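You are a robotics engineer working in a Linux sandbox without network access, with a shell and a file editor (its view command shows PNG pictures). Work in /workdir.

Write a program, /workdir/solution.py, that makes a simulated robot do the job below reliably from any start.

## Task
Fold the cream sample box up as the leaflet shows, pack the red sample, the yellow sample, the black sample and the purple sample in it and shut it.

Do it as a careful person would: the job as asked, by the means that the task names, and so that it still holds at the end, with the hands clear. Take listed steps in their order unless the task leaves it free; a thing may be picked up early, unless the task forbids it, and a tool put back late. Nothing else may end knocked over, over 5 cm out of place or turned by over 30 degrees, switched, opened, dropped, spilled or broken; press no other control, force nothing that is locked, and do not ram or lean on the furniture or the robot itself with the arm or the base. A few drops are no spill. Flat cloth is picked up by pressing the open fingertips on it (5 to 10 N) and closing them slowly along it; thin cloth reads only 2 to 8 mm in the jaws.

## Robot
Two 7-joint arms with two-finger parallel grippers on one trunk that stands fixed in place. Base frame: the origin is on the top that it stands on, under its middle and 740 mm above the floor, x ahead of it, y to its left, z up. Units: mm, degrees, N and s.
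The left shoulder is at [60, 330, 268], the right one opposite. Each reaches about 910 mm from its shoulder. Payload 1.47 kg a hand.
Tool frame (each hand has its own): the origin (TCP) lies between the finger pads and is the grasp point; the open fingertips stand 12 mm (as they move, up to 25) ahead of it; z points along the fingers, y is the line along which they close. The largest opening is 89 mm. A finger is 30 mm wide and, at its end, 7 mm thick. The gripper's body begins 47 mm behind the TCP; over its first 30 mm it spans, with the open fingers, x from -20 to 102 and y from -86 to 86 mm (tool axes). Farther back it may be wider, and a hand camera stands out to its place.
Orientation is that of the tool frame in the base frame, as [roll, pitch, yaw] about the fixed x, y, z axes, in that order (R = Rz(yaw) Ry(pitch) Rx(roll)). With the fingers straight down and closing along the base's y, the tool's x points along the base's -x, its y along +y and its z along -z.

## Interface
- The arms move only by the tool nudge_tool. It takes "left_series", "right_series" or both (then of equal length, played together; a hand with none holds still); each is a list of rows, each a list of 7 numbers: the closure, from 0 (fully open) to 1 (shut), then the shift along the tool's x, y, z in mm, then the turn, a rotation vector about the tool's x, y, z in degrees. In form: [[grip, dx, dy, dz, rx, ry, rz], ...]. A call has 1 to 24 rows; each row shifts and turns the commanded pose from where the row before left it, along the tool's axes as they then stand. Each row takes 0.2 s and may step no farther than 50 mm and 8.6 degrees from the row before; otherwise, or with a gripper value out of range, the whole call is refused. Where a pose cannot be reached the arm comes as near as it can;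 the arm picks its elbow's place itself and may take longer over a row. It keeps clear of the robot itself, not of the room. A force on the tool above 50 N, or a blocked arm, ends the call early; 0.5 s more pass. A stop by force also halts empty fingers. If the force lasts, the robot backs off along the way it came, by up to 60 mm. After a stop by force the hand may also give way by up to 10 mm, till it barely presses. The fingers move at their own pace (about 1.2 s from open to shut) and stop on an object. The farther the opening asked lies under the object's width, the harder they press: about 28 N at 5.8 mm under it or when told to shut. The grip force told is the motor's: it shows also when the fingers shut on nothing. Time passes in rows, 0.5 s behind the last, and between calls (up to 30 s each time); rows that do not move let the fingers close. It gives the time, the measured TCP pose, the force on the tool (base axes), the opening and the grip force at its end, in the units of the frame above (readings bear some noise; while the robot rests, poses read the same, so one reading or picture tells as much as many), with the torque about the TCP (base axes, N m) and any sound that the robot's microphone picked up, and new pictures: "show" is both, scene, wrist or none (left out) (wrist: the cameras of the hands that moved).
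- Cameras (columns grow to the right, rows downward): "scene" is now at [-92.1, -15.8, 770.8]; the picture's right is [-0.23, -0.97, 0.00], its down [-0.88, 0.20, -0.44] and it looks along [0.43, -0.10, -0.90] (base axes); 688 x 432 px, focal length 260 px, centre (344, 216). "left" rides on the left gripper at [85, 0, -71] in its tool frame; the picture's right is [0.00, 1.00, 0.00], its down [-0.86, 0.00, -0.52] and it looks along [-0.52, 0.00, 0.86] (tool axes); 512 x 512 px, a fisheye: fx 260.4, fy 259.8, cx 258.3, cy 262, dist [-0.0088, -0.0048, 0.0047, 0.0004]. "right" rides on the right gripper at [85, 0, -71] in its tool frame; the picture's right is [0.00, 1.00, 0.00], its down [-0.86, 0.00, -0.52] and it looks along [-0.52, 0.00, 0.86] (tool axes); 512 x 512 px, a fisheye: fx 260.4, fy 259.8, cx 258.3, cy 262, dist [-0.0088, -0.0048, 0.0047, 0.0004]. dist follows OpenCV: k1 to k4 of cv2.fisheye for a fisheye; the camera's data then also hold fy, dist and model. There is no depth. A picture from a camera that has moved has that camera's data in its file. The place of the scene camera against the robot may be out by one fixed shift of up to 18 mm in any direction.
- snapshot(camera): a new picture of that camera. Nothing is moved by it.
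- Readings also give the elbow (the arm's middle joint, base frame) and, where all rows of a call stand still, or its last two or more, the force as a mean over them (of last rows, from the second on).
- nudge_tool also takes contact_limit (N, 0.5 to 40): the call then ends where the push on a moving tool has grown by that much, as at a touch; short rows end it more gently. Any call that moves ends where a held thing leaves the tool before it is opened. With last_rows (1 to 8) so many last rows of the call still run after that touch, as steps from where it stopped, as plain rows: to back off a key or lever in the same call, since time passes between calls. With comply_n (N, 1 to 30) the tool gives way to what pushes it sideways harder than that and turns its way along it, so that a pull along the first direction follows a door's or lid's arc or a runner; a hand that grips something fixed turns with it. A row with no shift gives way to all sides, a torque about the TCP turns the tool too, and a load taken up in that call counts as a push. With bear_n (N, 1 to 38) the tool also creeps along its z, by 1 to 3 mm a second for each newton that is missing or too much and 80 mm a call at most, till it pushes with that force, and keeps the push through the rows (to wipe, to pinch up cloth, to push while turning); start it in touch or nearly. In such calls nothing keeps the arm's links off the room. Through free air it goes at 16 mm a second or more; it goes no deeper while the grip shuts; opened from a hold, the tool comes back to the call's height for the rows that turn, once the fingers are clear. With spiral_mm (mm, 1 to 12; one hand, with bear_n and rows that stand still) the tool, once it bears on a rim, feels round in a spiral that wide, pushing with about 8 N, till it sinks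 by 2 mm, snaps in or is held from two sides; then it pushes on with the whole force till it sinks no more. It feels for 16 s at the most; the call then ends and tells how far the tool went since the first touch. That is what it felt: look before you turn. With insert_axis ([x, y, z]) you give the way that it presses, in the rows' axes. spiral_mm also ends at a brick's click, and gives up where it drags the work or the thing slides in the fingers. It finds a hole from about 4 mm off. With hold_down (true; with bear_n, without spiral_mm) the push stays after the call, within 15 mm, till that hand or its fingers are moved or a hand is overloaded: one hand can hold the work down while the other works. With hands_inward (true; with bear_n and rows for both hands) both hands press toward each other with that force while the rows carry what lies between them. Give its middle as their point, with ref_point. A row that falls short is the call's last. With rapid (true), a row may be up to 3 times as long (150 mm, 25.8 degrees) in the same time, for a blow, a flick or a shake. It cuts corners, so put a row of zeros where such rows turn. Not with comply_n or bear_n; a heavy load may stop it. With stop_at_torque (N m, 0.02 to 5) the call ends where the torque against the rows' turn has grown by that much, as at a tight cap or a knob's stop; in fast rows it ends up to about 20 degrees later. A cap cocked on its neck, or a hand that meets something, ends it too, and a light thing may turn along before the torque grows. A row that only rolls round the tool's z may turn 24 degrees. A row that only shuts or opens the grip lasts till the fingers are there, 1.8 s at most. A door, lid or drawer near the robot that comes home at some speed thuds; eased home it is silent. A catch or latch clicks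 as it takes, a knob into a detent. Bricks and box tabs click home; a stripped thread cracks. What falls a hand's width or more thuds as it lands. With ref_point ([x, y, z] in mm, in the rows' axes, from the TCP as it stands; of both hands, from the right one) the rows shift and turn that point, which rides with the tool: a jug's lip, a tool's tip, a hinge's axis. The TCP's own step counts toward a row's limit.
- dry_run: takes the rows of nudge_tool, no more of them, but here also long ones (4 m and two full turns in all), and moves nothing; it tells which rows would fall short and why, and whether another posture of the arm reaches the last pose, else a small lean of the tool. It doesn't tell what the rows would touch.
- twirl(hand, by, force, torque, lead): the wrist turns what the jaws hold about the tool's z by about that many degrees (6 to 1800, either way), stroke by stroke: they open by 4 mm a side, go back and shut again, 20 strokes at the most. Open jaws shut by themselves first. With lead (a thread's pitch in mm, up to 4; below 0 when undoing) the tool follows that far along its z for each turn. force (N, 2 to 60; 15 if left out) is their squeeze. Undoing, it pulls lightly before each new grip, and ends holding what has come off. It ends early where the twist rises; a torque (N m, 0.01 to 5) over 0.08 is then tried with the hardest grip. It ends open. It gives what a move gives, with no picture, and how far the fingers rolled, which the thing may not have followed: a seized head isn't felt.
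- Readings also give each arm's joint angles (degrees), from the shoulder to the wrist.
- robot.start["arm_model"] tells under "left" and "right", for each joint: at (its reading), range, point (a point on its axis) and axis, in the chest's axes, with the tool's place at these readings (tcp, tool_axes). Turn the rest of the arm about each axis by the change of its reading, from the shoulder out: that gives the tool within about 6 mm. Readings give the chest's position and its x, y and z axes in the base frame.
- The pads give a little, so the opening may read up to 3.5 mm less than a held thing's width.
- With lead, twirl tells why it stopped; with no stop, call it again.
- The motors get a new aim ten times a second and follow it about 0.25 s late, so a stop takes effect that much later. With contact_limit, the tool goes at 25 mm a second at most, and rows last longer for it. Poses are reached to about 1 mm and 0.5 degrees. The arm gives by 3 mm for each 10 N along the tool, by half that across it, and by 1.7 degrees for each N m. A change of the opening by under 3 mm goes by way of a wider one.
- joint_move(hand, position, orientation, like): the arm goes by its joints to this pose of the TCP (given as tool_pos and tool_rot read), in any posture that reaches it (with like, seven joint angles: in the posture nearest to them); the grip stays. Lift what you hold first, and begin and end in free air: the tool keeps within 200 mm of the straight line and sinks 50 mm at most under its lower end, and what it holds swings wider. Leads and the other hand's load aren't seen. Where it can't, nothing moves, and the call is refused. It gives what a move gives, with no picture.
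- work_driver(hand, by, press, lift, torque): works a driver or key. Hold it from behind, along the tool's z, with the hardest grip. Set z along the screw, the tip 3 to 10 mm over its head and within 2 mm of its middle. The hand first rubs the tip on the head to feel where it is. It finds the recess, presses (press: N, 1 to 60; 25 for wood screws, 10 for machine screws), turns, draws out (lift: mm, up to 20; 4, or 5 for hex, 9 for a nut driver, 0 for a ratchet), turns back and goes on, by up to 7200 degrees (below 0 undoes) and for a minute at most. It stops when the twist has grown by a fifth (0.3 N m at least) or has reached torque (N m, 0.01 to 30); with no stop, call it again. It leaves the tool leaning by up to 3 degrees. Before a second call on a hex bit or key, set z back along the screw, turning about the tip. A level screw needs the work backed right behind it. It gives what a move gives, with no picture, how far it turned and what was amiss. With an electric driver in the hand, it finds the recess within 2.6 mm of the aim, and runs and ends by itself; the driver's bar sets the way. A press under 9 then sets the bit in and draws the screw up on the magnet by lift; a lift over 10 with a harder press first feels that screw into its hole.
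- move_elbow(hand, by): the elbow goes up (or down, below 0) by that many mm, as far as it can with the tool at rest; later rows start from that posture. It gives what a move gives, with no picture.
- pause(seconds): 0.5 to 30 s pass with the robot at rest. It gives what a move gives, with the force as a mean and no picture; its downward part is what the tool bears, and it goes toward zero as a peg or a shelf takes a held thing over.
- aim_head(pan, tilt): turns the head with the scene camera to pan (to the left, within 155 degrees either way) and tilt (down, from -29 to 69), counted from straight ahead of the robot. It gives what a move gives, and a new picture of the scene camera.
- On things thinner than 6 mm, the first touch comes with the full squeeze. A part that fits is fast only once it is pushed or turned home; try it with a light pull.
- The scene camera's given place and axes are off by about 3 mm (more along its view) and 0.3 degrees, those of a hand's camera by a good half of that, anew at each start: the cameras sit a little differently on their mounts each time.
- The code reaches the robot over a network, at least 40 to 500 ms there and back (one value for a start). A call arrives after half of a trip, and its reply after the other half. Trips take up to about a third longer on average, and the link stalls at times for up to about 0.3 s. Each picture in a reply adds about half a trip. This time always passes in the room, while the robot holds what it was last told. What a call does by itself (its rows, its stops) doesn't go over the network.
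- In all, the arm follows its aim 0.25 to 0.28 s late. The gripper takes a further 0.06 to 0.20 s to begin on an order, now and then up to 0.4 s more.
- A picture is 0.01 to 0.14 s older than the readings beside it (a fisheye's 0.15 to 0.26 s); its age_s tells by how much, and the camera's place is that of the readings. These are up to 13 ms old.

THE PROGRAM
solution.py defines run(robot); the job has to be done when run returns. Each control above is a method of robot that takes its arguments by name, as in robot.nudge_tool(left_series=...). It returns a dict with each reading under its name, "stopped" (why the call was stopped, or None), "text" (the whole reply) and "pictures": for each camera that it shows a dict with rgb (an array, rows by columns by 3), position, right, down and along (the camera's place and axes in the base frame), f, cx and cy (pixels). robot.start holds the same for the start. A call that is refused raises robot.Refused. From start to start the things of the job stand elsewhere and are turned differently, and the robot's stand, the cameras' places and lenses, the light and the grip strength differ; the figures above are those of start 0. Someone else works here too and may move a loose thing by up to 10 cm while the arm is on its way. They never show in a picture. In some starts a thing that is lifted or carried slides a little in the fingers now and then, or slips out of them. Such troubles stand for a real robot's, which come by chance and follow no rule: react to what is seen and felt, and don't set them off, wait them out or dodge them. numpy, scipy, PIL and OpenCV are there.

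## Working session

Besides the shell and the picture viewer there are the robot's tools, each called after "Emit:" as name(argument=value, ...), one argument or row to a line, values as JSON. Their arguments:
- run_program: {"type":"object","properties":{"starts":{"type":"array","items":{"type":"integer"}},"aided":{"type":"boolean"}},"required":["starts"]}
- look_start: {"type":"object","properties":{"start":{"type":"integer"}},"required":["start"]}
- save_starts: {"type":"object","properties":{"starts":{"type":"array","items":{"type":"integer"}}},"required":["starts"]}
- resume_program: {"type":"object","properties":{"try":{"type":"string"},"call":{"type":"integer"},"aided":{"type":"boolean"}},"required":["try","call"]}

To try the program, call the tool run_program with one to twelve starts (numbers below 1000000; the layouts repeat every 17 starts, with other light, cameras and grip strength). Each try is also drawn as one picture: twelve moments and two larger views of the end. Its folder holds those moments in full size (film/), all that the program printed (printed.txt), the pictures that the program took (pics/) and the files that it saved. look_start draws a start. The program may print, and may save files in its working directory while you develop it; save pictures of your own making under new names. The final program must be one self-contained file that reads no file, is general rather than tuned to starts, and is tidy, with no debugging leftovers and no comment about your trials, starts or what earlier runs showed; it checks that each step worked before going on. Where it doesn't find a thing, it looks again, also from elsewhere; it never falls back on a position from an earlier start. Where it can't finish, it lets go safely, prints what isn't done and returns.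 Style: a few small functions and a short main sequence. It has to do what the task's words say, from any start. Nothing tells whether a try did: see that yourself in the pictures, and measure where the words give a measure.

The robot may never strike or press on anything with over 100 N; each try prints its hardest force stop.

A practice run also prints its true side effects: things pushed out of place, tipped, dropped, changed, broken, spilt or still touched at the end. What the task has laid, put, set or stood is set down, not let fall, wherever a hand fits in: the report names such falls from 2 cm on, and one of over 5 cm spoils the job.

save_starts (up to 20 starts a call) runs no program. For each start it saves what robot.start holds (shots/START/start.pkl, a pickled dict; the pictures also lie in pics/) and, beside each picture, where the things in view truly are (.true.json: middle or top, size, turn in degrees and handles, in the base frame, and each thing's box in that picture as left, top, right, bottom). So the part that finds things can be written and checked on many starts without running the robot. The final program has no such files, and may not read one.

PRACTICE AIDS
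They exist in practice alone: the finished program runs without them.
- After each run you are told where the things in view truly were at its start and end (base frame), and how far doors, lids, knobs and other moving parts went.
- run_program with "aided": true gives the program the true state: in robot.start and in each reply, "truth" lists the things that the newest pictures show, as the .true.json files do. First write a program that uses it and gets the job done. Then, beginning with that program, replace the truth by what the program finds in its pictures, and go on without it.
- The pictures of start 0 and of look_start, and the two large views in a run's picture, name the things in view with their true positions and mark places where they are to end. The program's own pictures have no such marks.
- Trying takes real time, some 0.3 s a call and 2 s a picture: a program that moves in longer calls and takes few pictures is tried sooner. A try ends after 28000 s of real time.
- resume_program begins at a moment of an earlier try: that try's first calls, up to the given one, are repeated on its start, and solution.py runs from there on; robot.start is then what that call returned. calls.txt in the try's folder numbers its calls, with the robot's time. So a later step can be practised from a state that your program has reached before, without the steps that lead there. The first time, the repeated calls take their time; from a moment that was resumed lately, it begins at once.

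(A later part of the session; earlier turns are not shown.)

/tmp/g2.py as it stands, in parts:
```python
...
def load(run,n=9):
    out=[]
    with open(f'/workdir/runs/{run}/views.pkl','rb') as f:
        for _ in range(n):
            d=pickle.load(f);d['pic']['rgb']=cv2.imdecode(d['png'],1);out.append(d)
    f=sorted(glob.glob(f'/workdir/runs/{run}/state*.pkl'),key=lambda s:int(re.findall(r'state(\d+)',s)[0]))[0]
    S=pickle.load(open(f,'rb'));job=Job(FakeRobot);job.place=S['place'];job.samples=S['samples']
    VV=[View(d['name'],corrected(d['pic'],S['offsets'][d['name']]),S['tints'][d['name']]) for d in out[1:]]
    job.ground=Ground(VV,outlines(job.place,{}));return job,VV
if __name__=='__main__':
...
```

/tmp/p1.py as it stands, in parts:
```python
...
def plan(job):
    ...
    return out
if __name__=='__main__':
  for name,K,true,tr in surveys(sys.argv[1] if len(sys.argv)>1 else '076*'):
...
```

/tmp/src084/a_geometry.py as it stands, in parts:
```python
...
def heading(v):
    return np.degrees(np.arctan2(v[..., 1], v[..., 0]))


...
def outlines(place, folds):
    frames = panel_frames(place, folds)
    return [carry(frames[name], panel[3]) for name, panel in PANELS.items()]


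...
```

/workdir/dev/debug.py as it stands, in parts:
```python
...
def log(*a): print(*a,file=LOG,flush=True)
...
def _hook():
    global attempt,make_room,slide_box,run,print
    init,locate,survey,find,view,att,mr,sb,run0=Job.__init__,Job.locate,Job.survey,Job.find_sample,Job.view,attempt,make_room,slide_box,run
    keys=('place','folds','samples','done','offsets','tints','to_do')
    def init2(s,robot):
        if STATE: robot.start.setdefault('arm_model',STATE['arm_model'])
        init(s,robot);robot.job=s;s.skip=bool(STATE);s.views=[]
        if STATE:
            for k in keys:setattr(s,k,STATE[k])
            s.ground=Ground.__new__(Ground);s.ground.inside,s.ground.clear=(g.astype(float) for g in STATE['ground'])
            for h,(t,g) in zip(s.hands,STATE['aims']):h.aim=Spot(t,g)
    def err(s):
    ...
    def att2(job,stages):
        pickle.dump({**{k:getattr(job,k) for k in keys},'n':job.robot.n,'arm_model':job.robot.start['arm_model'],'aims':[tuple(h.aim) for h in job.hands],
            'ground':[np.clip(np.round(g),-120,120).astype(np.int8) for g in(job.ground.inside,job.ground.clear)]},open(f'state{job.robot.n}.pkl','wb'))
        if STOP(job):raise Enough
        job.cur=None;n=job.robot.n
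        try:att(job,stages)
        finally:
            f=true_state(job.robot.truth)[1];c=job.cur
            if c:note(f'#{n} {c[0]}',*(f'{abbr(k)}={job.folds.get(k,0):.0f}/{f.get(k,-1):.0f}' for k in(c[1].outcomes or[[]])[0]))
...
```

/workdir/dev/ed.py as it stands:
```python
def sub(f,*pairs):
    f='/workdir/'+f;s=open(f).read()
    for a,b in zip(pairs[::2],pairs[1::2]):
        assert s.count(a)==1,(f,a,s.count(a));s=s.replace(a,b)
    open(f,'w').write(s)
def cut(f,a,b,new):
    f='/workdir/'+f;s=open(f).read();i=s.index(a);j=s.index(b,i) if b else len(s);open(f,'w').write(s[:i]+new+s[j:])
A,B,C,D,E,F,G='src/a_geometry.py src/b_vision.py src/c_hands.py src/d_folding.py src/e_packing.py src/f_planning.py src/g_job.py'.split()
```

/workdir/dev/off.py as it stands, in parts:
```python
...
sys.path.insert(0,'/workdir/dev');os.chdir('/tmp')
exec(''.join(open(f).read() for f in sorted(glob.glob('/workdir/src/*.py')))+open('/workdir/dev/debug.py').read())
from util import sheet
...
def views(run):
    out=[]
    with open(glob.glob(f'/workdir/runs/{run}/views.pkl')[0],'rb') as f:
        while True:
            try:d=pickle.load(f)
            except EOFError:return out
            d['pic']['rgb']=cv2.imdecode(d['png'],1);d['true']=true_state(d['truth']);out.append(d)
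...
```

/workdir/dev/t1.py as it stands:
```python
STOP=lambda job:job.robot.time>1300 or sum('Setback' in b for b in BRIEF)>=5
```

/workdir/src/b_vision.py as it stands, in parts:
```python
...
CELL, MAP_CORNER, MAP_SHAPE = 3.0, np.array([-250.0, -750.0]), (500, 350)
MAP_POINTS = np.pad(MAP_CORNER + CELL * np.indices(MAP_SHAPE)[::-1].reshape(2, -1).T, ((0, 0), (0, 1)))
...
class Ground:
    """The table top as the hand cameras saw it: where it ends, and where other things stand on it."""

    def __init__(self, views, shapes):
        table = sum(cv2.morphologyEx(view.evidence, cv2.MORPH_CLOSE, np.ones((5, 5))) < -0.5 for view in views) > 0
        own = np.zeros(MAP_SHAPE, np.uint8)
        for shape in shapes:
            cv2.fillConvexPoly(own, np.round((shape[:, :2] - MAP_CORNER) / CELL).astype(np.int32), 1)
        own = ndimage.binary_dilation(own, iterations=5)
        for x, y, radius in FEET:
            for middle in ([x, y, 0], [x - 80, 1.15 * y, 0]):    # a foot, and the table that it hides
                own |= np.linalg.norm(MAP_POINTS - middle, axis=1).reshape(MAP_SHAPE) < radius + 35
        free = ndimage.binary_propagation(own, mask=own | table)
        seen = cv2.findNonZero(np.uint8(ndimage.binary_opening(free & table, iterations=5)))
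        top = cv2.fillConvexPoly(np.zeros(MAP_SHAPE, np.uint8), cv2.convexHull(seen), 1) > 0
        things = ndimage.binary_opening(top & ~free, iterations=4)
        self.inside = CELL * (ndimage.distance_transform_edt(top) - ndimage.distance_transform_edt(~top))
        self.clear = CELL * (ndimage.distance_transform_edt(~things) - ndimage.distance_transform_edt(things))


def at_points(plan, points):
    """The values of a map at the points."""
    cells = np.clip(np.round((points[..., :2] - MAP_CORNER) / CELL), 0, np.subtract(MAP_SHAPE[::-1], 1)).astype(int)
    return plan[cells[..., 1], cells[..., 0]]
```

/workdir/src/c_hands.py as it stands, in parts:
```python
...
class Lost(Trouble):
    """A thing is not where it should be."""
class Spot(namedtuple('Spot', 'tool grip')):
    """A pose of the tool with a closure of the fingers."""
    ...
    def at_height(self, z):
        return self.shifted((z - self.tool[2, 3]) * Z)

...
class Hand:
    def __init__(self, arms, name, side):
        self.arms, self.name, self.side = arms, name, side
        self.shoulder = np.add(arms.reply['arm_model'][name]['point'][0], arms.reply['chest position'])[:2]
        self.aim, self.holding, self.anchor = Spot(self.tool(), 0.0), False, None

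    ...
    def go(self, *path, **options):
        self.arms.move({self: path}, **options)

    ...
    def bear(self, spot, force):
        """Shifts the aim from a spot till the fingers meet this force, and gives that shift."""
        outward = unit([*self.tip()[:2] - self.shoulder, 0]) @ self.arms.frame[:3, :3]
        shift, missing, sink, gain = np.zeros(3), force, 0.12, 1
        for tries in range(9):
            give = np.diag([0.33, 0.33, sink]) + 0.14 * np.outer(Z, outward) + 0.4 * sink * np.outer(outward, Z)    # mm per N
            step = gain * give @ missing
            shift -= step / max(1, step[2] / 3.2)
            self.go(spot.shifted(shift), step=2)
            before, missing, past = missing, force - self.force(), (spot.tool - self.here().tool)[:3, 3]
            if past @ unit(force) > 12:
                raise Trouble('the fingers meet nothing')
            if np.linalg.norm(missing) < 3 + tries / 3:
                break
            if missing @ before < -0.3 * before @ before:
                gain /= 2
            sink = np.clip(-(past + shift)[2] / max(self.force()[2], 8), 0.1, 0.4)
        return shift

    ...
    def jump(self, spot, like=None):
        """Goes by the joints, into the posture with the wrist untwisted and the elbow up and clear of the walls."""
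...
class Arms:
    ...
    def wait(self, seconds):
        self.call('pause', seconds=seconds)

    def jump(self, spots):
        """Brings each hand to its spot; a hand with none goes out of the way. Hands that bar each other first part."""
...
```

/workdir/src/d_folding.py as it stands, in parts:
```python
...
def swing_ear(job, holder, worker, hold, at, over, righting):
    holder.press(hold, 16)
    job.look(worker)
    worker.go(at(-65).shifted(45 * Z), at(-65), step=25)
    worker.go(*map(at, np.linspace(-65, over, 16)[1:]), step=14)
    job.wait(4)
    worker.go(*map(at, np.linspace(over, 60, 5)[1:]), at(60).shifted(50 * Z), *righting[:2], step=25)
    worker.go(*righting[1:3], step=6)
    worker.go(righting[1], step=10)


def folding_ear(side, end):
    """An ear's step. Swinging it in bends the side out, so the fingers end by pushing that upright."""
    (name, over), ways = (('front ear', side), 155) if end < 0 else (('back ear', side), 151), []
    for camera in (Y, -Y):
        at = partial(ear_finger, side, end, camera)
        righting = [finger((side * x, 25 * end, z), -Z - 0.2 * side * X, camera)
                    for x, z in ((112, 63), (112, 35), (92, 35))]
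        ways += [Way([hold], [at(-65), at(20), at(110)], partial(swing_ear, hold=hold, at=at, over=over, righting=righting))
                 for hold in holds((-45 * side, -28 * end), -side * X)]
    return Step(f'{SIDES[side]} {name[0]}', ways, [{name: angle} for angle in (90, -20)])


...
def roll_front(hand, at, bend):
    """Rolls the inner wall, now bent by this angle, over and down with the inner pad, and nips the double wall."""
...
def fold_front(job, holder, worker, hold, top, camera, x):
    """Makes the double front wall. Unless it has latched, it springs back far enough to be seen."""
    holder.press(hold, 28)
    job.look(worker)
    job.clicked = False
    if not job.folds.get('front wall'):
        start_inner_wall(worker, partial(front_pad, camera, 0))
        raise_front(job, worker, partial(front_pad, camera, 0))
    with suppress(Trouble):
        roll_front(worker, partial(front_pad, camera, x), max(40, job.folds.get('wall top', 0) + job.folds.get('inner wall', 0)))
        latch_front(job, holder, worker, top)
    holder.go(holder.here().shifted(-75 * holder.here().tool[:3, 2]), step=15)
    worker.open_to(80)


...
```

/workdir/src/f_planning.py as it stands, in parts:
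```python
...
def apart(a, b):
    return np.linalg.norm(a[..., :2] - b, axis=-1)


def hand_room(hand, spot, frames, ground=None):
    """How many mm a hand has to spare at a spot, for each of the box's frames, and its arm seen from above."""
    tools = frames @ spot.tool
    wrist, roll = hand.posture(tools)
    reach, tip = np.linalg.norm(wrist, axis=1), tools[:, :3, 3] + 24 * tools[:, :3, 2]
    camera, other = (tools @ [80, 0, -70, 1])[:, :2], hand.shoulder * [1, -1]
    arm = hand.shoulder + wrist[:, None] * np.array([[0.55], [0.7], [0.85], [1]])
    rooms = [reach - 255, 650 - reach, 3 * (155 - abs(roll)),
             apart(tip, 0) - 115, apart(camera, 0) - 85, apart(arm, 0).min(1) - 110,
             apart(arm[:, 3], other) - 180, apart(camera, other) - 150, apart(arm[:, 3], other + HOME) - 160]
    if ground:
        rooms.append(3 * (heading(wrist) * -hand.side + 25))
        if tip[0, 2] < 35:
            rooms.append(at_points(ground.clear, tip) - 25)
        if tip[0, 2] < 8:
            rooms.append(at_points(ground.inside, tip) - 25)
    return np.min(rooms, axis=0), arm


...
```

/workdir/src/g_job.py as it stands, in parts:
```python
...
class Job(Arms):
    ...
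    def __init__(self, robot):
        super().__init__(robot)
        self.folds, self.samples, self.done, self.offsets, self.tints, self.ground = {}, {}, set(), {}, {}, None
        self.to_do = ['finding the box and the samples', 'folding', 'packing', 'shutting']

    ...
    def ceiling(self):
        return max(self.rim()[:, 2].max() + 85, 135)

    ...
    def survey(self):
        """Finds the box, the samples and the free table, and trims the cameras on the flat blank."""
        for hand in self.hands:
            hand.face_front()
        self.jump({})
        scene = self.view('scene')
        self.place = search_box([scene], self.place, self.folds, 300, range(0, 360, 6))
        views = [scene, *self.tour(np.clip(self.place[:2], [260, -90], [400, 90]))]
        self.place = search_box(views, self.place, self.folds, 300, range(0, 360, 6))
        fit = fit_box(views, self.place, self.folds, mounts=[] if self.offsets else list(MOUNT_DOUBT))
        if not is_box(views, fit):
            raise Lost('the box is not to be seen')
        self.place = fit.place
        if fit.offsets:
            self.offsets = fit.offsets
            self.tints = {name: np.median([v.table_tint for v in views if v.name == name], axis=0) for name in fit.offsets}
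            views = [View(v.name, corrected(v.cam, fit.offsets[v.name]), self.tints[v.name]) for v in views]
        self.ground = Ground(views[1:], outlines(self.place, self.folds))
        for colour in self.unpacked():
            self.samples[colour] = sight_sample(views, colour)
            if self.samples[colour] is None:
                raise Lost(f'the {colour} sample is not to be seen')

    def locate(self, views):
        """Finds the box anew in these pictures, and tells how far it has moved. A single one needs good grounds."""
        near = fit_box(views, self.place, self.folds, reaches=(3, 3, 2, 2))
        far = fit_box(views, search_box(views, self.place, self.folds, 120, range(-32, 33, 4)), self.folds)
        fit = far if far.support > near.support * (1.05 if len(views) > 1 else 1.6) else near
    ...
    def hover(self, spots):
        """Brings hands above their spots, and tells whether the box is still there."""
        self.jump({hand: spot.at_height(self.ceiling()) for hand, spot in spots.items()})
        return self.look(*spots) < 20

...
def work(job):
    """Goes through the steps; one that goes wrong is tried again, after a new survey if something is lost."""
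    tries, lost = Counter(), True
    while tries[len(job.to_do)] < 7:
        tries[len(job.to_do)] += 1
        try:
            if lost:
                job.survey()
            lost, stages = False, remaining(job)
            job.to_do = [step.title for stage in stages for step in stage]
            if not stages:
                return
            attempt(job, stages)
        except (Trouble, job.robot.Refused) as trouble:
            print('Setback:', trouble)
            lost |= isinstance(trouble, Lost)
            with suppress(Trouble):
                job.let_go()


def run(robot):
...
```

View /tmp/g5.png

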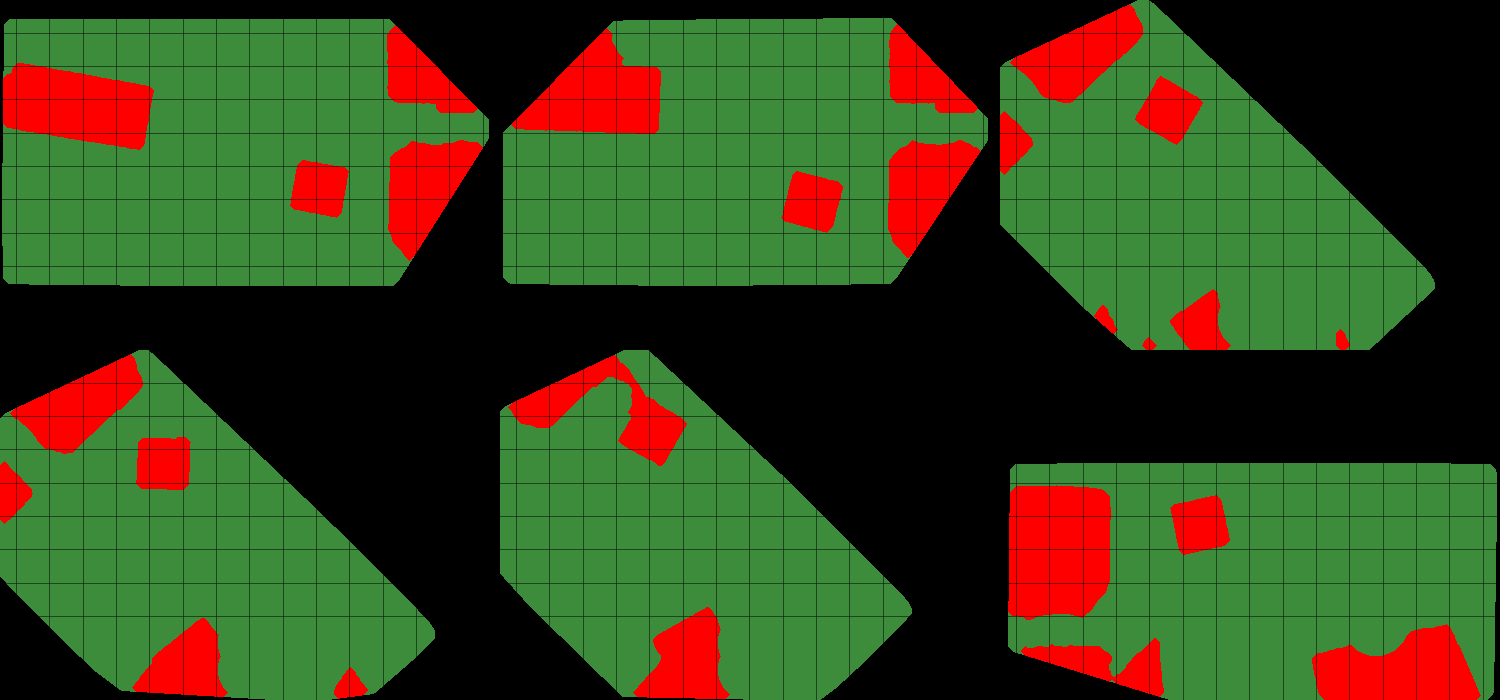

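```bash
cd /workdir; grep -h -i "leaflet" shots/*/pics/*.true.json | head -3; python3 - <<'E'
import json,glob,pickle,re
for f in sorted(glob.glob('/workdir/shots/*/pics/*.true.json'),key=lambda f:int(f.split('/')[3])):
    t=json.load(open(f))
    s=json.dumps(t)
    if 'leaflet' in s: print(f,[x for x in (t if isinstance(t,list) else t.get('things')) if 'leaflet' in x['name']])
E
ls /workdir /workdir/runs/086_start24/pics | head -40; cat runs/086_start24/printed.txt | head
```

```text
/workdir:
__pycache__
dev
pics
runs
shots
solution.py
src
start0

/workdir/runs/086_start24/pics:
000_left.json
000_left.png
000_right.json
000_right.png
000_scene.json
000_scene.png
004_scene.json
004_scene.png
006_left.json
006_left.png
009_left.json
009_left.png
011_left.json
011_left.png
014_left.json
014_left.png
017_right.json
017_right.png
020_right.json
020_right.png
022_right.json
022_right.png
025_right.json
025_right.png
030_left.json
030_left.png
036_left.json
036_left.png
038_left.json
t=599.3 real=1088 Lfe=90 Ls=92 Lw=91 Rbe=91 Rfe=90 Rs=91 f=60 fw=89 iw=97 wt=82
```

```bash
cd /workdir; cat > /tmp/q6.py <<'E'
import re,glob,numpy as np
from scipy.spatial.transform import Rotation as R
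rows=[]
for f in sorted(glob.glob('/workdir/runs/08[4-6]*/log.txt')):
    L=open(f).read().split('\n');last={};title=''
    for i,l in enumerate(L):
        if 'BEGIN' in l or 'SLIDE' in l: title=l[6:30]
        m=re.match(r"#\d+ joint_move \{'hand': '(\w)\w+', 'position': (\[.*?\]).*'orientation': (\[.*?\])\} t=",l)
        if m: last[m[1]]=(eval(m[2]),eval(m[3]))
        m=re.match(r"#(\d+) nudge_tool \{'([lr])': [3-9]\}",l)
        if m and m[2] in last:
            t=[x for x in L[i+1:i+4] if x.strip().startswith(m[2]+' tip')]
            if not t: continue
            tip=[float(x) for x in re.search(r'tip\[(.*?)\]',t[0])[1].split()];e=[float(x) for x in re.search(r' e\[(.*?)\]',t[0])[1].split()];q=[int(x) for x in re.search(r'q\[(.*?)\]',t[0])[1].split()]
            p,o=last.pop(m[2])
            if 8<tip[2]<20 and 'SLIDE' not in title:
                z=R.from_euler('xyz',o,degrees=True).as_matrix()[:,2];w=np.array(p[:2])-250*z[:2]-[60,330 if m[2]=='l' else -330];r=np.linalg.norm(w)
                # number of calls till the look
                n=0;mx=0
                for x in L[i+1:i+90]:
                    if x.startswith('#'):
                        if 'nudge' not in x:break
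                        n+=1
                    if x.strip().startswith(m[2]+' tip'): mx=max(mx,float(re.search(r'F\[(.*?)\]',x)[1].split()[2]));q6=int(re.search(r'q\[(.*?)\]',x)[1].split()[5])
                rows.append((q[5],r,np.degrees(np.arcsin(z[:2]@w/r)),np.linalg.norm(e),n,mx,q[2],q[4],f.split('/')[3],m[1],title))
rows.sort()
for r in rows[:45]: print(r[0],*np.round(r[1:6],1),*r[6:])
A=np.array([r[:6] for r in rows]);k=A[:,1]<420
c=np.linalg.lstsq(np.c_[np.ones(k.sum()),A[k,1],A[k,2]],A[k,0],rcond=None)[0];print(c,len(A),np.std(A[k,0]-np.c_[np.ones(k.sum()),A[k,1],A[k,2]]@c))
E
python3 /tmp/q6.py
```

```text
-10 281.8 20.4 1.1 24.0 4.3 98 -29 086_start30 522 BEGIN lid r22  [304.8 -7
-9 276.3 19.4 2.8 3.0 24.7 107 11 086_start25 198 BEGIN front wall r8  [22
-9 281.1 19.2 2.3 3.0 26.1 108 13 086_start25 163 BEGIN front wall r9  [23
-8 321.6 20.3 0.4 23.0 7.8 113 -18 086_start27 476 BEGIN lid r23  [ 327.4 -
6 280.9 10.9 1.6 5.0 37.1 48 16 084_start6 79 BEGIN left side r24  [23
7 267.6 11.0 0.3 6.0 31.5 36 24 086_start17 315 BEGIN lid flap l9  [ 146
7 268.5 11.0 1.9 5.0 31.0 36 22 084_start16 314 BEGIN lid flap l9  [ 148
7 269.9 11.0 0.4 4.0 32.3 41 22 086_start30 379 BEGIN lid flap l9  [ 138
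7 271.0 10.9 0.8 7.0 36.4 42 22 084_start11 296 BEGIN lid flap l9  [ 136
7 278.4 19.3 0.7 3.0 28.7 14 93 084_start11 149 BEGIN front wall l21  [3
7 286.4 10.3 2.8 5.0 29.4 45 2 084_start6 244 BEGIN left back ear r30 
7 289.0 11.0 2.6 5.0 44.9 42 15 084_start6 35 BEGIN left side r13  [25
7 293.9 11.0 2.0 7.0 43.5 41 13 086_start23 36 BEGIN left side r7  [257
7 294.7 11.0 2.4 6.0 37.5 47 12 084_start6 47 BEGIN left side r7  [256
7 297.6 10.7 1.0 5.0 30.1 46 -4 086_start2 98 BEGIN right side l-2  [1
8 266.9 10.7 1.4 4.0 31.5 33 35 084_start15 28 BEGIN left side r10  [23
8 269.9 10.7 2.4 4.0 27.3 32 32 086_start29 36 BEGIN right side l14  [2
8 272.1 11.0 2.4 4.0 32.1 36 26 084_start8 333 BEGIN lid flap l9  [ 158
8 278.1 10.4 0.8 5.0 31.8 47 8 084_start14 245 BEGIN right lid wing l22
8 287.0 9.9 2.2 1.0 0.0 49 5 086_start17 141 BEGIN right front ear l2
8 300.1 10.0 1.7 3.0 44.7 59 -8 086_start32 328 BEGIN right lid wing r20
8 309.2 10.6 0.3 4.0 17.8 71 -12 084_start4 181 BEGIN left back ear r45 
8 309.9 10.7 1.0 9.0 24.4 66 -10 086_start21 194 BEGIN left back ear r42 
8 327.7 10.7 1.2 4.0 14.6 42 2 086_start30 97 BEGIN left front ear r71
9 267.4 10.7 2.2 4.0 30.1 33 35 086_start32 28 BEGIN left side r11  [23
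9 269.0 10.8 1.3 4.0 27.1 34 34 086_start20 295 BEGIN lid flap l9  [ 194
9 341.2 10.5 0.5 4.0 27.5 36 2 086_start30 73 BEGIN left side r27  [26
10 270.5 8.7 0.4 1.0 1.4 46 6 086_start21 225 BEGIN right back ear l14
10 278.3 10.0 1.2 3.0 13.6 25 35 084_start14 227 BEGIN right back ear l22
10 280.3 10.7 0.4 1.0 0.3 39 31 084_start8 248 BEGIN right back ear l24
10 300.0 9.1 1.9 6.0 34.0 56 -11 084_start14 98 BEGIN left front ear l44
10 308.0 9.5 1.7 4.0 15.9 36 27 084_start15 87 BEGIN left front ear r52
10 335.2 10.0 1.6 4.0 15.4 40 7 084_start11 100 BEGIN left front ear r79
11 272.0 9.7 1.1 4.0 16.0 30 39 086_start30 278 BEGIN left back ear l16 
11 272.8 8.6 1.0 1.0 0.7 47 5 084_start4 207 BEGIN right back ear l16
11 279.7 9.7 0.7 4.0 17.5 30 36 086_start17 214 BEGIN left back ear l24 
11 288.1 9.4 0.4 3.0 25.3 29 35 084_start4 28 BEGIN right side l32  [2
11 288.1 9.4 0.4 4.0 25.6 28 35 086_start21 28 BEGIN right side l32  [2
11 296.5 8.4 2.3 5.0 41.4 56 -10 086_start25 295 BEGIN right lid wing l21
11 298.0 9.8 1.0 1.0 0.1 39 31 086_start24 132 BEGIN right front ear r4
11 301.7 8.5 1.5 3.0 27.7 58 -12 086_start25 320 BEGIN right lid wing l24
11 310.5 9.5 3.8 3.0 14.5 34 25 086_start23 102 BEGIN left front ear r55
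11 310.6 9.4 0.3 3.0 14.1 35 26 086_start32 91 BEGIN left front ear r54
12 278.3 7.4 0.5 3.0 35.3 43 -8 084_start8 273 BEGIN right lid wing l13
12 284.2 9.3 0.6 3.0 13.2 33 37 084_start4 104 BEGIN left front ear r28
[18.89082417  0.02679665 -1.44161542] 361 4.767572695122659
```

```bash
cd /workdir; cp -r src /tmp/src086; cat > /tmp/e1.py <<'E'
import sys;sys.path.insert(0,'dev')
from ed import *
sub(D,"""    worker.go(*righting[1:3], step=6)
    worker.go(righting[1], step=10)""","""    worker.go(*righting[1:3], step=6)
    job.wait(3)
    worker.go(righting[1], step=6)""")
sub(D,"(112, 63), (112, 35), (92, 35)","(112, 63), (112, 35), (91.5, 35)")
sub(D,"""    with suppress(Trouble):
        roll_front(worker, partial(front_pad, camera, x), max(40, job.folds.get('wall top', 0) + job.folds.get('inner wall', 0)))
""","""    bend = max(72 if job.rolled else 40, job.folds.get('wall top', 0) + job.folds.get('inner wall', 0))
    job.rolled = True
    with suppress(Trouble):
        roll_front(worker, partial(front_pad, camera, x), bend)
""")
sub(C,"if np.linalg.norm(missing) < 3 + tries / 3:","if np.linalg.norm(missing) < 3 + tries / 3 and missing @ force < 0.12 * force @ force:")
sub(C,"self.aim, self.holding, self.anchor = Spot(self.tool(), 0.0), False, None","self.aim, self.holding, self.anchor, self.mishaps = Spot(self.tool(), 0.0), False, None, []")
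sub(B,'''    """The table top as the hand cameras saw it: where it ends, and where other things stand on it."""

    def __init__(self, views, shapes):''','''    """The table top as the hand cameras saw it: where it ends, and where other things stand; all but the board may be tall."""

    def __init__(self, views, shapes, board):''')
sub(B,"""        self.inside = CELL * (ndimage.distance_transform_edt(top) - ndimage.distance_transform_edt(~top))
        self.clear = CELL * (ndimage.distance_transform_edt(~things) - ndimage.distance_transform_edt(things))
""","""        tall = things & (np.linalg.norm(MAP_POINTS - board, axis=1) > 150).reshape(MAP_SHAPE)
        self.inside, self.clear, self.airy = (
            CELL * (ndimage.distance_transform_edt(area) - ndimage.distance_transform_edt(~area)) for area in (top, ~things, ~tall))
""")
sub(F,"apart(arm[:, 3], other) - 180,","3 * (apart(arm[:, 3], other) - 180),")
sub(F,"""        rooms.append(3 * (heading(wrist) * -hand.side + 25))
""","""        rooms += [3 * (heading(wrist) * -hand.side + 25), at_points(ground.airy, arm[:, 2:]).min(1) - 85]
""")
sub(F,"""    return np.min(rooms, axis=0), arm
""","""    failed = sum(apart(tools[..., 3], tool[:2, 3]) + 100 * apart(tools[..., 0], tool[:2, 0]) < 60 for tool in hand.mishaps)
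    return np.min(rooms + [np.where(failed, 20 - 22 * failed, np.inf)], axis=0), arm
""")
sub(G,"""        self.folds, self.samples, self.done, self.offsets, self.tints, self.ground = {}, {}, set(), {}, {}, None
""","""        self.folds, self.samples, self.offsets, self.tints, self.hovered = {}, {}, {}, {}, {}
        self.done, self.board, self.ground, self.rolled = set(), None, None, False
""")
sub(G,"""        self.ground = Ground(views[1:], outlines(self.place, self.folds))
""","")
sub(G,"""                raise Lost(f'the {colour} sample is not to be seen')

""","""                raise Lost(f'the {colour} sample is not to be seen')
        if self.board is None:
            self.board = np.median(list(self.samples.values()), axis=0)
        self.ground = Ground(views[1:], outlines(self.place, self.folds), self.board)

""")
sub(G,'''        self.jump({hand: spot.at_height(self.ceiling()) for hand, spot in spots.items()})
''','''        self.hovered = {hand: self.frame @ spot.tool for hand, spot in spots.items()}
        self.jump({hand: spot.at_height(self.ceiling()) for hand, spot in spots.items()})
''')
sub(G,"""            lost |= isinstance(trouble, Lost)
""","""            lost |= isinstance(trouble, Lost)
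            while job.hovered and not lost:
                hand, tool = job.hovered.popitem()
                hand.mishaps.append(tool)
""")
E
python3 /tmp/e1.py
python3 - <<'E'
import re
p='/workdir/dev/debug.py';s=open(p).read()
s=s.replace("keys=('place','folds','samples','done','offsets','tints','to_do')","keys=('place','folds','samples','done','offsets','tints','to_do','board','rolled')")
s=s.replace("s.ground.inside,s.ground.clear=","s.ground.inside,s.ground.clear,s.ground.airy=").replace("for g in(job.ground.inside,job.ground.clear)]","for g in(job.ground.inside,job.ground.clear,job.ground.airy)]")
open(p,'w').write(s)
p='/tmp/g2.py';s=open(p).read();s=s.replace("Ground(VV,outlines(job.place,{}))","Ground(VV,outlines(job.place,{}),np.median(list(job.samples.values()),axis=0))");open(p,'w').write(s)
E
cat dev/off.py | head -20
cat > /tmp/g3.py <<'E'
exec(open('/tmp/g2.py').read().split("if __name__")[0])
exec(open('/tmp/p1.py').read().split("if __name__")[0].split('\n',4)[4])
for run in sys.argv[1:]:
    job,VV=load(run);t=time.time()
    print(run,''.join(x.replace('\n   ',' ')+' ' for x in plan(job)),round(time.time()-t))
E
dev/mk; (python3 /tmp/g3.py 086_start24 086_start22 086_start20 086_start2 & python3 /tmp/g3.py 086_start21 086_start32 086_start23 086_start25; wait)
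```

```text
import sys,time,glob,pickle,os
sys.path.insert(0,'/workdir/dev');os.chdir('/tmp')
exec(''.join(open(f).read() for f in sorted(glob.glob('/workdir/src/*.py')))+open('/workdir/dev/debug.py').read())
from util import sheet
def surveys(pat='076*'):
    for f in sorted(glob.glob(f'/workdir/runs/{pat}/survey.pkl')):
        K=pickle.load(open(f,'rb'));tr=sum((k['truth'] for k in K),[]);yield f.split('/')[3],K,true_state(tr)[0],tr
import builtins;print=builtins.print
def views(run):
    out=[]
    with open(glob.glob(f'/workdir/runs/{run}/views.pkl')[0],'rb') as f:
        while True:
            try:d=pickle.load(f)
            except EOFError:return out
            d['pic']['rgb']=cv2.imdecode(d['png'],1);d['true']=true_state(d['truth']);out.append(d)
def V(d):return View(d['name'],d['pic'],d['tint'])
def overlay(d,place=None,folds=None,mask=False):
    im=np.clip(d['pic']['rgb'].astype(float)*1.4,0,255).astype(np.uint8)
    if mask:
        v=V(d);im=im//2;im[...,0]+=(100*v.card).astype(np.uint8);im[...,1]+=(100*v.table).astype(np.uint8)
69736 solution.py
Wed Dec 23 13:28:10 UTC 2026Traceback (most recent call last):
  File "/tmp/g3.py", line 5, in <module>
    print(run,''.join(x.replace('\n   ',' ')+' ' for x in plan(job)),round(time.time()-t))
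                                                          ~~~~^^^^^
  File "<string>", line 6, in plan
  File "<string>", line 1211, in remaining
  File "<string>", line 1211, in <genexpr>
  File "<string>", line 927, in packing
  File "<string>", line 966, in hand_room
    return _wrapreduction(a, np.minimum, 'min', axis, None, out,
                          keepdims=keepdims, initial=initial, where=where)
    return ufunc.reduce(obj, axis, dtype, out, **passkwargs)
           ~~~~~~~~~~~~^^^^^^^^^^^^^^^^^^^^^^^^^^^^^^^^^^^^^
ValueError: setting an array element with a sequence. The requested array has an inhomogeneous shape after 1 dimensions. The detected shape was (10,) + inhomogeneous part.
Traceback (most recent call last):
  File "/tmp/g3.py", line 5, in <module>
    print(run,''.join(x.replace('\n   ',' ')+' ' for x in plan(job)),round(time.time()-t))
                                                          ~~~~^^^^^
  File "<string>", line 6, in plan
  File "<string>", line 1211, in remaining
  File "<string>", line 1211, in <genexpr>
  File "<string>", line 927, in packing
  File "<string>", line 966, in hand_room
ValueError: setting an array element with a sequence. The requested array has an inhomogeneous shape after 1 dimensions. The detected shape was (10,) + inhomogeneous part.
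```

```bash
cd /workdir; cat > /tmp/e1.py <<'E'
import sys;sys.path.insert(0,'dev')
from ed import *
sub(F,"""    failed = sum(apart(tools[..., 3], tool[:2, 3]) + 100 * apart(tools[..., 0], tool[:2, 0]) < 60 for tool in hand.mishaps)
    return np.min(rooms + [np.where(failed, 20 - 22 * failed, np.inf)], axis=0), arm
""","""    if hand.mishaps:
        failed = sum(apart(tools[..., 3], tool[:2, 3]) + 100 * apart(tools[..., 0], tool[:2, 0]) < 60 for tool in hand.mishaps)
        rooms.append(np.where(failed, 27 - 24 * failed, np.inf))
    return np.min(rooms, axis=0), arm
""")
E
python3 /tmp/e1.py; dev/mk; (python3 /tmp/g3.py 086_start24 086_start22 086_start20 086_start2 & python3 /tmp/g3.py 086_start21 086_start32 086_start23 086_start25; wait)
```

```text
69779 solution.py
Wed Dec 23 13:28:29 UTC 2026
086_start24  MOVE l 14 -> [373.  25. 262.]: ls:l31  rs:r20  rfe:r23  lfe:l20  fw:l39  rbe:r83  lbe:l8  rlw:r41  llw:l34   MOVE l 4 -> [373.  55. 222.]: lf:r9  bw:r18   MOVE r 2 -> [373.  55. 202.]: rs:l32 red sample ys:r144 yellow sample bs:r150 black sample ps:r169 purple sample  MOVE l 3 -> [403.  10. 202.]: l:r25   3
086_start22  MOVE l 16 -> [407.  19. 284.]: rs:r43  ls:l25  rfe:r41  lfe:l29  fw:r32  rbe:r80   MOVE l 12 -> [407. 154. 164.]: lbe:r22  llw:r14  lf:r9  rlw:l9   MOVE l 6 -> [362.  64. 224.]: bw:r22  rs:r122 red sample ys:r147 yellow sample bs:r60 black sample  MOVE r 4 -> [362.  34. 264.]: ps:l87 purple sample l:r20   5
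086_start20 rs:l1   MOVE l 2 -> [ 329. -196.  109.]: ls:r43  lfe:r60  rfe:l22   MOVE l 16 -> [329. -76. 259.]: fw:r30  rbe:r47  lbe:l21   MOVE l 10 -> [ 194. -226.  329.]: llw:l26  rlw:r20  lf:l5   MOVE l 7 -> [ 299. -121.  309.]: bw:l22  rs:l123 red sample ys:l95 yellow sample bs:l104 black sample ps:l81 purple sample  MOVE l 5 -> [ 344. -121.  359.]: l:l25   8
086_start2  MOVE l 9 -> [213.  28.  64.]: rs:l17   MOVE l 3 -> [258.  13.  94.]: ls:r25  rfe:l25  lfe:r19   MOVE l 10 -> [273.  28.  -6.]: fw:r17  rbe:l50   MOVE l 17 -> [ 228.   43. -166.]: lbe:r23   MOVE r 9 -> [ 138.  178. -146.]: rlw:r21   MOVE r 1 -> [ 138.  178. -156.]: lf:r9   MOVE r 9 -> [ 273.  163. -216.]: llw:r3   MOVE l 13 -> [213.  -2. -86.]: bw:l5  rs:l62 red sample ys:l28 yellow sample bs:l60 black sample ps:l67 purple sample  MOVE l 14 -> [273. -62.  54.]: l:l-1   15
086_start21 rs:l32   MOVE l 3 -> [288.  18.  99.]: ls:r28  rfe:l34  lfe:r32  fw:r20   MOVE l 7 -> [393.  93. 159.]: lbe:r42  rbe:l14  rlw:l9  lf:r9   MOVE l 8 -> [303. 123. 229.]: llw:l26  bw:r20  rs:r55 red sample  MOVE r 5 -> [333.  78. 179.]: ys:l50 yellow sample bs:l70 black sample ps:l68 purple sample l:r24   9
086_start32 ls:r11   MOVE l 5 -> [306.   1.  99.]: rs:l25  rfe:l58  lfe:r57  fw:r31   MOVE l 10 -> [321. -59.  -1.]: rbe:l39  lbe:l26  rlw:r10  lf:l9   MOVE l 6 -> [306. -14. -61.]: llw:l28  bw:l28  rs:l138 red sample ys:l78 yellow sample bs:l144 black sample ps:l92 purple sample  MOVE l 2 -> [336.  16. -71.]: l:l27   9
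086_start23  MOVE l 3 -> [248.   9. 120.]: ls:r23   MOVE l 4 -> [308.   9. 100.]: rs:l21  lfe:r51  rfe:l34  fw:r33   MOVE l 6 -> [383.  99. 160.]: lbe:r37  rbe:r11  lf:r9  rlw:l8   MOVE l 7 -> [293. 114. 230.]: llw:l28  bw:r18  rs:r60 red sample ys:r130 yellow sample  MOVE r 5 -> [338.  84. 180.]: bs:l53 black sample ps:l67 purple sample l:r22   7
086_start25  MOVE l 7 -> [ 276. -191.  140.]: rs:l14   MOVE l 4 -> [ 306. -191.  100.]: ls:r12  lfe:r34   MOVE l 4 -> [ 291. -221.  140.]: rfe:l23   MOVE l 16 -> [231. -56. 230.]: fw:r-10   MOVE l 9 -> [291. -86. 140.]: lbe:r26   MOVE l 3 -> [291. -86. 110.]: rbe:l23   MOVE r 18 -> [  96. -161.  290.]: rlw:r24   MOVE r 11 -> [186. -11. 210.]: lf:r9   MOVE l 18 -> [ 201. -251.  330.]: llw:l14   MOVE l 22 -> [231.  49. 180.]: bw:r-4  rs:l18 red sample ys:r67 yellow sample bs:r32 black sample ps:r53 purple sample  MOVE r 9 -> [276. -86. 230.]: l:r11   16
```

```bash
cd /workdir; echo "STOP=lambda job:job.robot.time>1450 or sum('Setback' in b for b in BRIEF)>=7" > dev/t1.py; dev/mk
```

```text
69779 solution.py
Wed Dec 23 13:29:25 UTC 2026
```

Emit:
run_program(
  starts=[24,25,20,32,19,39,34,35,28,31,33,47],
  aided=true,
)

```text
start 24: the program ran to its end; ended at 860 s after 555 calls; force stops 0; side effects: none; picture: runs/087_start24/film.png
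truly, at the start (base frame, mm): cream sample box middle [163.0, 130.0, 2.0], turned -98.0 degrees; red sample middle [189.0, -238.0, 18.0], turned -11.0 degrees; cream sample box inside top [165.0, 130.0, 3.0], turned -98.0 degrees; yellow sample middle [264.0, -252.0, 18.0], turned -11.0 degrees; black sample middle [203.0, -163.0, 18.0], turned -11.0 degrees; purple sample middle [278.0, -177.0, 18.0], turned -11.0 degrees; cream sample box lid flap middle [413.0, 94.0, 2.0], turned to 0.0 degrees (shut 90.0, open 0.0); cream sample box lid middle [335.0, 106.0, 2.0], turned to -0.0 degrees (shut 90.0, open 0.0); cream sample box right lid wing middle [324.0, 8.0, 2.0], turned to 0.0 degrees (shut 90.0, open 0.0); cream sample box left lid wing middle [351.0, 203.0, 2.0], turned to 0.0 degrees (shut 90.0, open 0.0); cream sample box back wall middle [252.0, 118.0, 2.0], turned to -0.0 degrees (shut 90.0, open 0.0); cream sample box right back ear middle [236.0, 10.0, 2.0], turned to 0.0 degrees (shut 90.0, open 0.0); cream sample box left back ear middle [266.0, 225.0, 2.0], turned to 0.0 degrees (shut 90.0, open 0.0); sample board middle [234.0, -207.0, 4.0], turned -11.0 degrees; blue work t-shirt middle [592.0, -533.0, 48.0], its own corners (two of the hem, then the upper outer ends) [[498.0, -541.0, 8.0], [602.0, -513.0, 6.0], [512.0, -662.0, 16.0], [523.0, -473.0, 5.0]], the middle of its top edge [703.0, -565.0, 8.0], 12% lying open; white laundry tub middle [600.0, -555.0, 45.0], turned -90.0 degrees
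truly, at the end (base frame, mm): cream sample box inside top [410.0, -93.0, 3.0], turned -21.0 degrees; sample box leaflet middle [478.0, 509.0, 133.0], turned -100.0 degrees; cream sample box wall top middle [387.0, -154.0, 47.0], turned to 82.9 degrees (shut 90.0, open 0.0); cream sample box front wall middle [386.0, -157.0, 24.0], turned to 89.4 degrees (shut 90.0, open 0.0); cream sample box inner wall middle [389.0, -150.0, 25.0], turned to 96.1 degrees (shut 90.0, open 0.0); cream sample box lid flap middle [390.0, -146.0, 22.0], turned to 84.3 degrees (shut 90.0, open 0.0); cream sample box right side middle [490.0, -125.0, 24.0], turned to 91.0 degrees (shut 90.0, open 0.0); blue work t-shirt middle [592.0, -533.0, 48.0], its own corners (two of the hem, then the upper outer ends) [[498.0, -541.0, 8.0], [602.0, -513.0, 6.0], [512.0, -662.0, 16.0], [523.0, -473.0, 5.0]], the middle of its top edge [703.0, -565.0, 8.0], 12% lying open; cream sample box right lid wing middle [488.0, -119.0, 26.0], turned to 91.8 degrees (shut 90.0, open 0.0); cream sample box lid middle [412.0, -88.0, 43.0], turned to 95.4 degrees (shut 90.0, open 0.0); white laundry tub middle [600.0, -555.0, 45.0], turned -90.0 degrees; sample board middle [240.0, -214.0, 4.0], turned -10.0 degrees; cream sample box left side middle [329.0, -64.0, 24.0], turned to 89.7 degrees (shut 90.0, open 0.0); cream sample box back wall middle [433.0, -31.0, 24.0], turned to 87.7 degrees (shut 90.0, open 0.0)
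truly, parts that move: cream sample box lid flap turns from 90 (shut) to 0 (open) degrees: 0 at the start, 0 to 103.7 on the way, 84.3 at the end; cream sample box lid turns from 90 (shut) to 0 (open) degrees: -0 at the start, -2 to 95.4 on the way, 95.4 at the end; cream sample box right lid wing turns from 90 (shut) to 0 (open) degrees: 0 at the start, 0 to 157.7 on the way, 91.8 at the end; cream sample box left lid wing turns from 90 (shut) to 0 (open) degrees: 0 at the start, 0 to 158.6 on the way, 89.7 at the end; cream sample box back wall turns from 90 (shut) to 0 (open) degrees: -0 at the start, -0.5 to 90.6 on the way, 87.7 at the end; cream sample box right back ear turns from 90 (shut) to 0 (open) degrees: 0 at the start, -56.9 to 160.7 on the way, 92.4 at the end; cream sample box left back ear turns from 90 (shut) to 0 (open) degrees: 0 at the start, -37.4 to 159.2 on the way, 89.4 at the end; cream sample box left side turns from 90 (shut) to 0 (open) degrees: 0 at the start, 0 to 149 on the way, 89.7 at the end
t=859.5 real=1108 Rfe=90 Rs=91 Rw=92 f=84 fw=89 iw=96 l=95 wt=83

start 25: the program ran to its end; ended at 903 s after 532 calls; force stops 0; side effects: none; picture: runs/087_start25/film.png
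truly, at the start (base frame, mm): cream sample box middle [171.0, -131.0, 2.0], turned 140.0 degrees; red sample middle [297.0, 239.0, 18.0], turned 145.0 degrees; cream sample box inside top [170.0, -133.0, 3.0], turned 140.0 degrees; yellow sample middle [235.0, 282.0, 18.0], turned 145.0 degrees; black sample middle [254.0, 177.0, 18.0], turned 145.0 degrees; purple sample middle [191.0, 220.0, 18.0], turned 145.0 degrees; cream sample box left front ear middle [314.0, -132.0, 2.0], turned to -0.0 degrees (shut 90.0, open 0.0); cream sample box inner wall middle [262.0, -24.0, 2.0], turned to 0.0 degrees (shut 90.0, open 0.0); cream sample box wall top middle [245.0, -43.0, 2.0], turned to -0.0 degrees (shut 90.0, open 0.0); cream sample box front wall middle [229.0, -63.0, 2.0], turned to -0.0 degrees (shut 90.0, open 0.0); cream sample box left side middle [254.0, -202.0, 2.0], turned to 0.0 degrees (shut 90.0, open 0.0); sample board middle [244.0, 230.0, 4.0], turned 145.0 degrees; cream sample box right front ear middle [147.0, 9.0, 2.0], turned to -0.0 degrees (shut 90.0, open 0.0); cream sample box left back ear middle [197.0, -269.0, 2.0], turned to 0.0 degrees (shut 90.0, open 0.0); cream sample box right side middle [88.0, -61.0, 2.0], turned to 0.0 degrees (shut 90.0, open 0.0); cream sample box back wall middle [113.0, -200.0, 2.0], turned to -0.0 degrees (shut 90.0, open 0.0)
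truly, at the end (base frame, mm): cream sample box inside top [322.0, -12.0, 3.0], turned 0.0 degrees; cream sample box wall top middle [321.0, -78.0, 47.0], turned to 83.0 degrees (shut 90.0, open 0.0); sample board middle [242.0, 227.0, 4.0], turned 147.0 degrees; cream sample box front wall middle [321.0, -81.0, 24.0], turned to 89.4 degrees (shut 90.0, open 0.0); cream sample box inner wall middle [321.0, -74.0, 25.0], turned to 96.0 degrees (shut 90.0, open 0.0); cream sample box back wall middle [322.0, 53.0, 24.0], turned to 88.8 degrees (shut 90.0, open 0.0); cream sample box right side middle [408.0, -15.0, 24.0], turned to 89.6 degrees (shut 90.0, open 0.0); cream sample box right lid wing middle [403.0, -10.0, 26.0], turned to 92.5 degrees (shut 90.0, open 0.0); cream sample box lid middle [322.0, -8.0, 43.0], turned to 94.3 degrees (shut 90.0, open 0.0)
truly, parts that move: cream sample box left front ear turns from 90 (shut) to 0 (open) degrees: -0 at the start, -50.2 to 153.1 on the way, 89.6 at the end; cream sample box inner wall turns from 90 (shut) to 0 (open) degrees: 0 at the start, 0 to 132.8 on the way, 96 at the end; cream sample box wall top turns from 90 (shut) to 0 (open) degrees: -0 at the start, -0.7 to 85.8 on the way, 83 at the end; cream sample box front wall turns from 90 (shut) to 0 (open) degrees: -0 at the start, -0.2 to 90.7 on the way, 89.4 at the end; cream sample box left side turns from 90 (shut) to 0 (open) degrees: 0 at the start, 0 to 152.2 on the way, 91.2 at the end; cream sample box right front ear turns from 90 (shut) to 0 (open) degrees: -0 at the start, -53.9 to 153.5 on the way, 89.6 at the end; cream sample box left back ear turns from 90 (shut) to 0 (open) degrees: 0 at the start, -50.1 to 159.7 on the way, 91.9 at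 the end; cream sample box right side turns from 90 (shut) to 0 (open) degrees: 0 at the start, -0.1 to 153.2 on the way, 89.6 at the end
t=902.7 real=1113 Lfe=90 Rbe=90 Rfe=90 Rs=90 bw=89 f=86 fw=89 iw=96 wt=83

start 20: the program ran to its end; ended at 807 s after 473 calls; force stops 0; side effects: none; picture: runs/087_start20/film.png
truly, at the start (base frame, mm): cream sample box middle [315.0, -196.0, 2.0], turned 89.0 degrees; red sample middle [304.0, 192.0, 18.0], turned -168.0 degrees; cream sample box inside top [313.0, -195.0, 3.0], turned 89.0 degrees; yellow sample middle [229.0, 175.0, 18.0], turned -168.0 degrees; black sample middle [320.0, 117.0, 18.0], turned -168.0 degrees; purple sample middle [246.0, 101.0, 18.0], turned -168.0 degrees; cream sample box wall top middle [430.0, -198.0, 2.0], turned to -0.0 degrees (shut 90.0, open 0.0); cream sample box front wall middle [404.0, -197.0, 2.0], turned to -0.0 degrees (shut 90.0, open 0.0); cream sample box inner wall middle [455.0, -198.0, 2.0], turned to -0.0 degrees (shut 90.0, open 0.0); cream sample box right front ear middle [408.0, -88.0, 2.0], turned to -0.0 degrees (shut 90.0, open 0.0); cream sample box left front ear middle [405.0, -306.0, 2.0], turned to -0.0 degrees (shut 90.0, open 0.0); cream sample box right side middle [317.0, -86.0, 2.0], turned to 0.0 degrees (shut 90.0, open 0.0); cream sample box left side middle [313.0, -305.0, 2.0], turned to 0.0 degrees (shut 90.0, open 0.0); cream sample box back wall middle [226.0, -194.0, 2.0], turned to -0.0 degrees (shut 90.0, open 0.0); cream sample box right back ear middle [228.0, -85.0, 2.0], turned to 0.0 degrees (shut 90.0, open 0.0); sample board middle [275.0, 146.0, 4.0], turned -168.0 degrees
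truly, at the end (base frame, mm): cream sample box inside top [324.0, -122.0, 3.0], turned -122.0 degrees; cream sample box back wall middle [379.0, -156.0, 24.0], turned to 87.8 degrees (shut 90.0, open 0.0); cream sample box lid middle [328.0, -124.0, 43.0], turned to 95.2 degrees (shut 90.0, open 0.0); cream sample box right side middle [277.0, -194.0, 24.0], turned to 89.9 degrees (shut 90.0, open 0.0); sample board middle [280.0, 146.0, 4.0], turned -168.0 degrees; cream sample box wall top middle [268.0, -87.0, 47.0], turned to 77.8 degrees (shut 90.0, open 0.0); cream sample box left side middle [367.0, -48.0, 24.0], turned to 91.5 degrees (shut 90.0, open 0.0); cream sample box lid flap middle [275.0, -92.0, 22.0], turned to 84.6 degrees (shut 90.0, open 0.0); cream sample box inner wall middle [271.0, -89.0, 26.0], turned to 101.1 degrees (shut 90.0, open 0.0); cream sample box front wall middle [265.0, -86.0, 24.0], turned to 89.5 degrees (shut 90.0, open 0.0)
truly, parts that move: cream sample box wall top turns from 90 (shut) to 0 (open) degrees: -0 at the start, -0.6 to 80.1 on the way, 77.8 at the end; cream sample box front wall turns from 90 (shut) to 0 (open) degrees: -0 at the start, -0.2 to 90.7 on the way, 89.5 at the end; cream sample box inner wall turns from 90 (shut) to 0 (open) degrees: -0 at the start, -0 to 133.7 on the way, 101.1 at the end; cream sample box right front ear turns from 90 (shut) to 0 (open) degrees: -0 at the start, -50 to 155.5 on the way, 89.6 at the end; cream sample box left front ear turns from 90 (shut) to 0 (open) degrees: -0 at the start, -54.7 to 155.6 on the way, 89.6 at the end; cream sample box right side turns from 90 (shut) to 0 (open) degrees: 0 at the start, 0 to 152.2 on the way, 89.9 at the end; cream sample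 box left side turns from 90 (shut) to 0 (open) degrees: 0 at the start, 0 to 153.5 on the way, 91.5 at the end; cream sample box back wall turns from 90 (shut) to 0 (open) degrees: -0 at the start, -0.5 to 90.7 on the way, 87.8 at the end
t=806.9 real=1002 Lbe=93 Lw=90 Rbe=93 Rfe=90 Rs=90 Rw=92 bw=88 l=95 wt=78

start 32: the program ran to its end; ended at 773 s after 487 calls; force stops 0; side effects: none; picture: runs/087_start32/film.png
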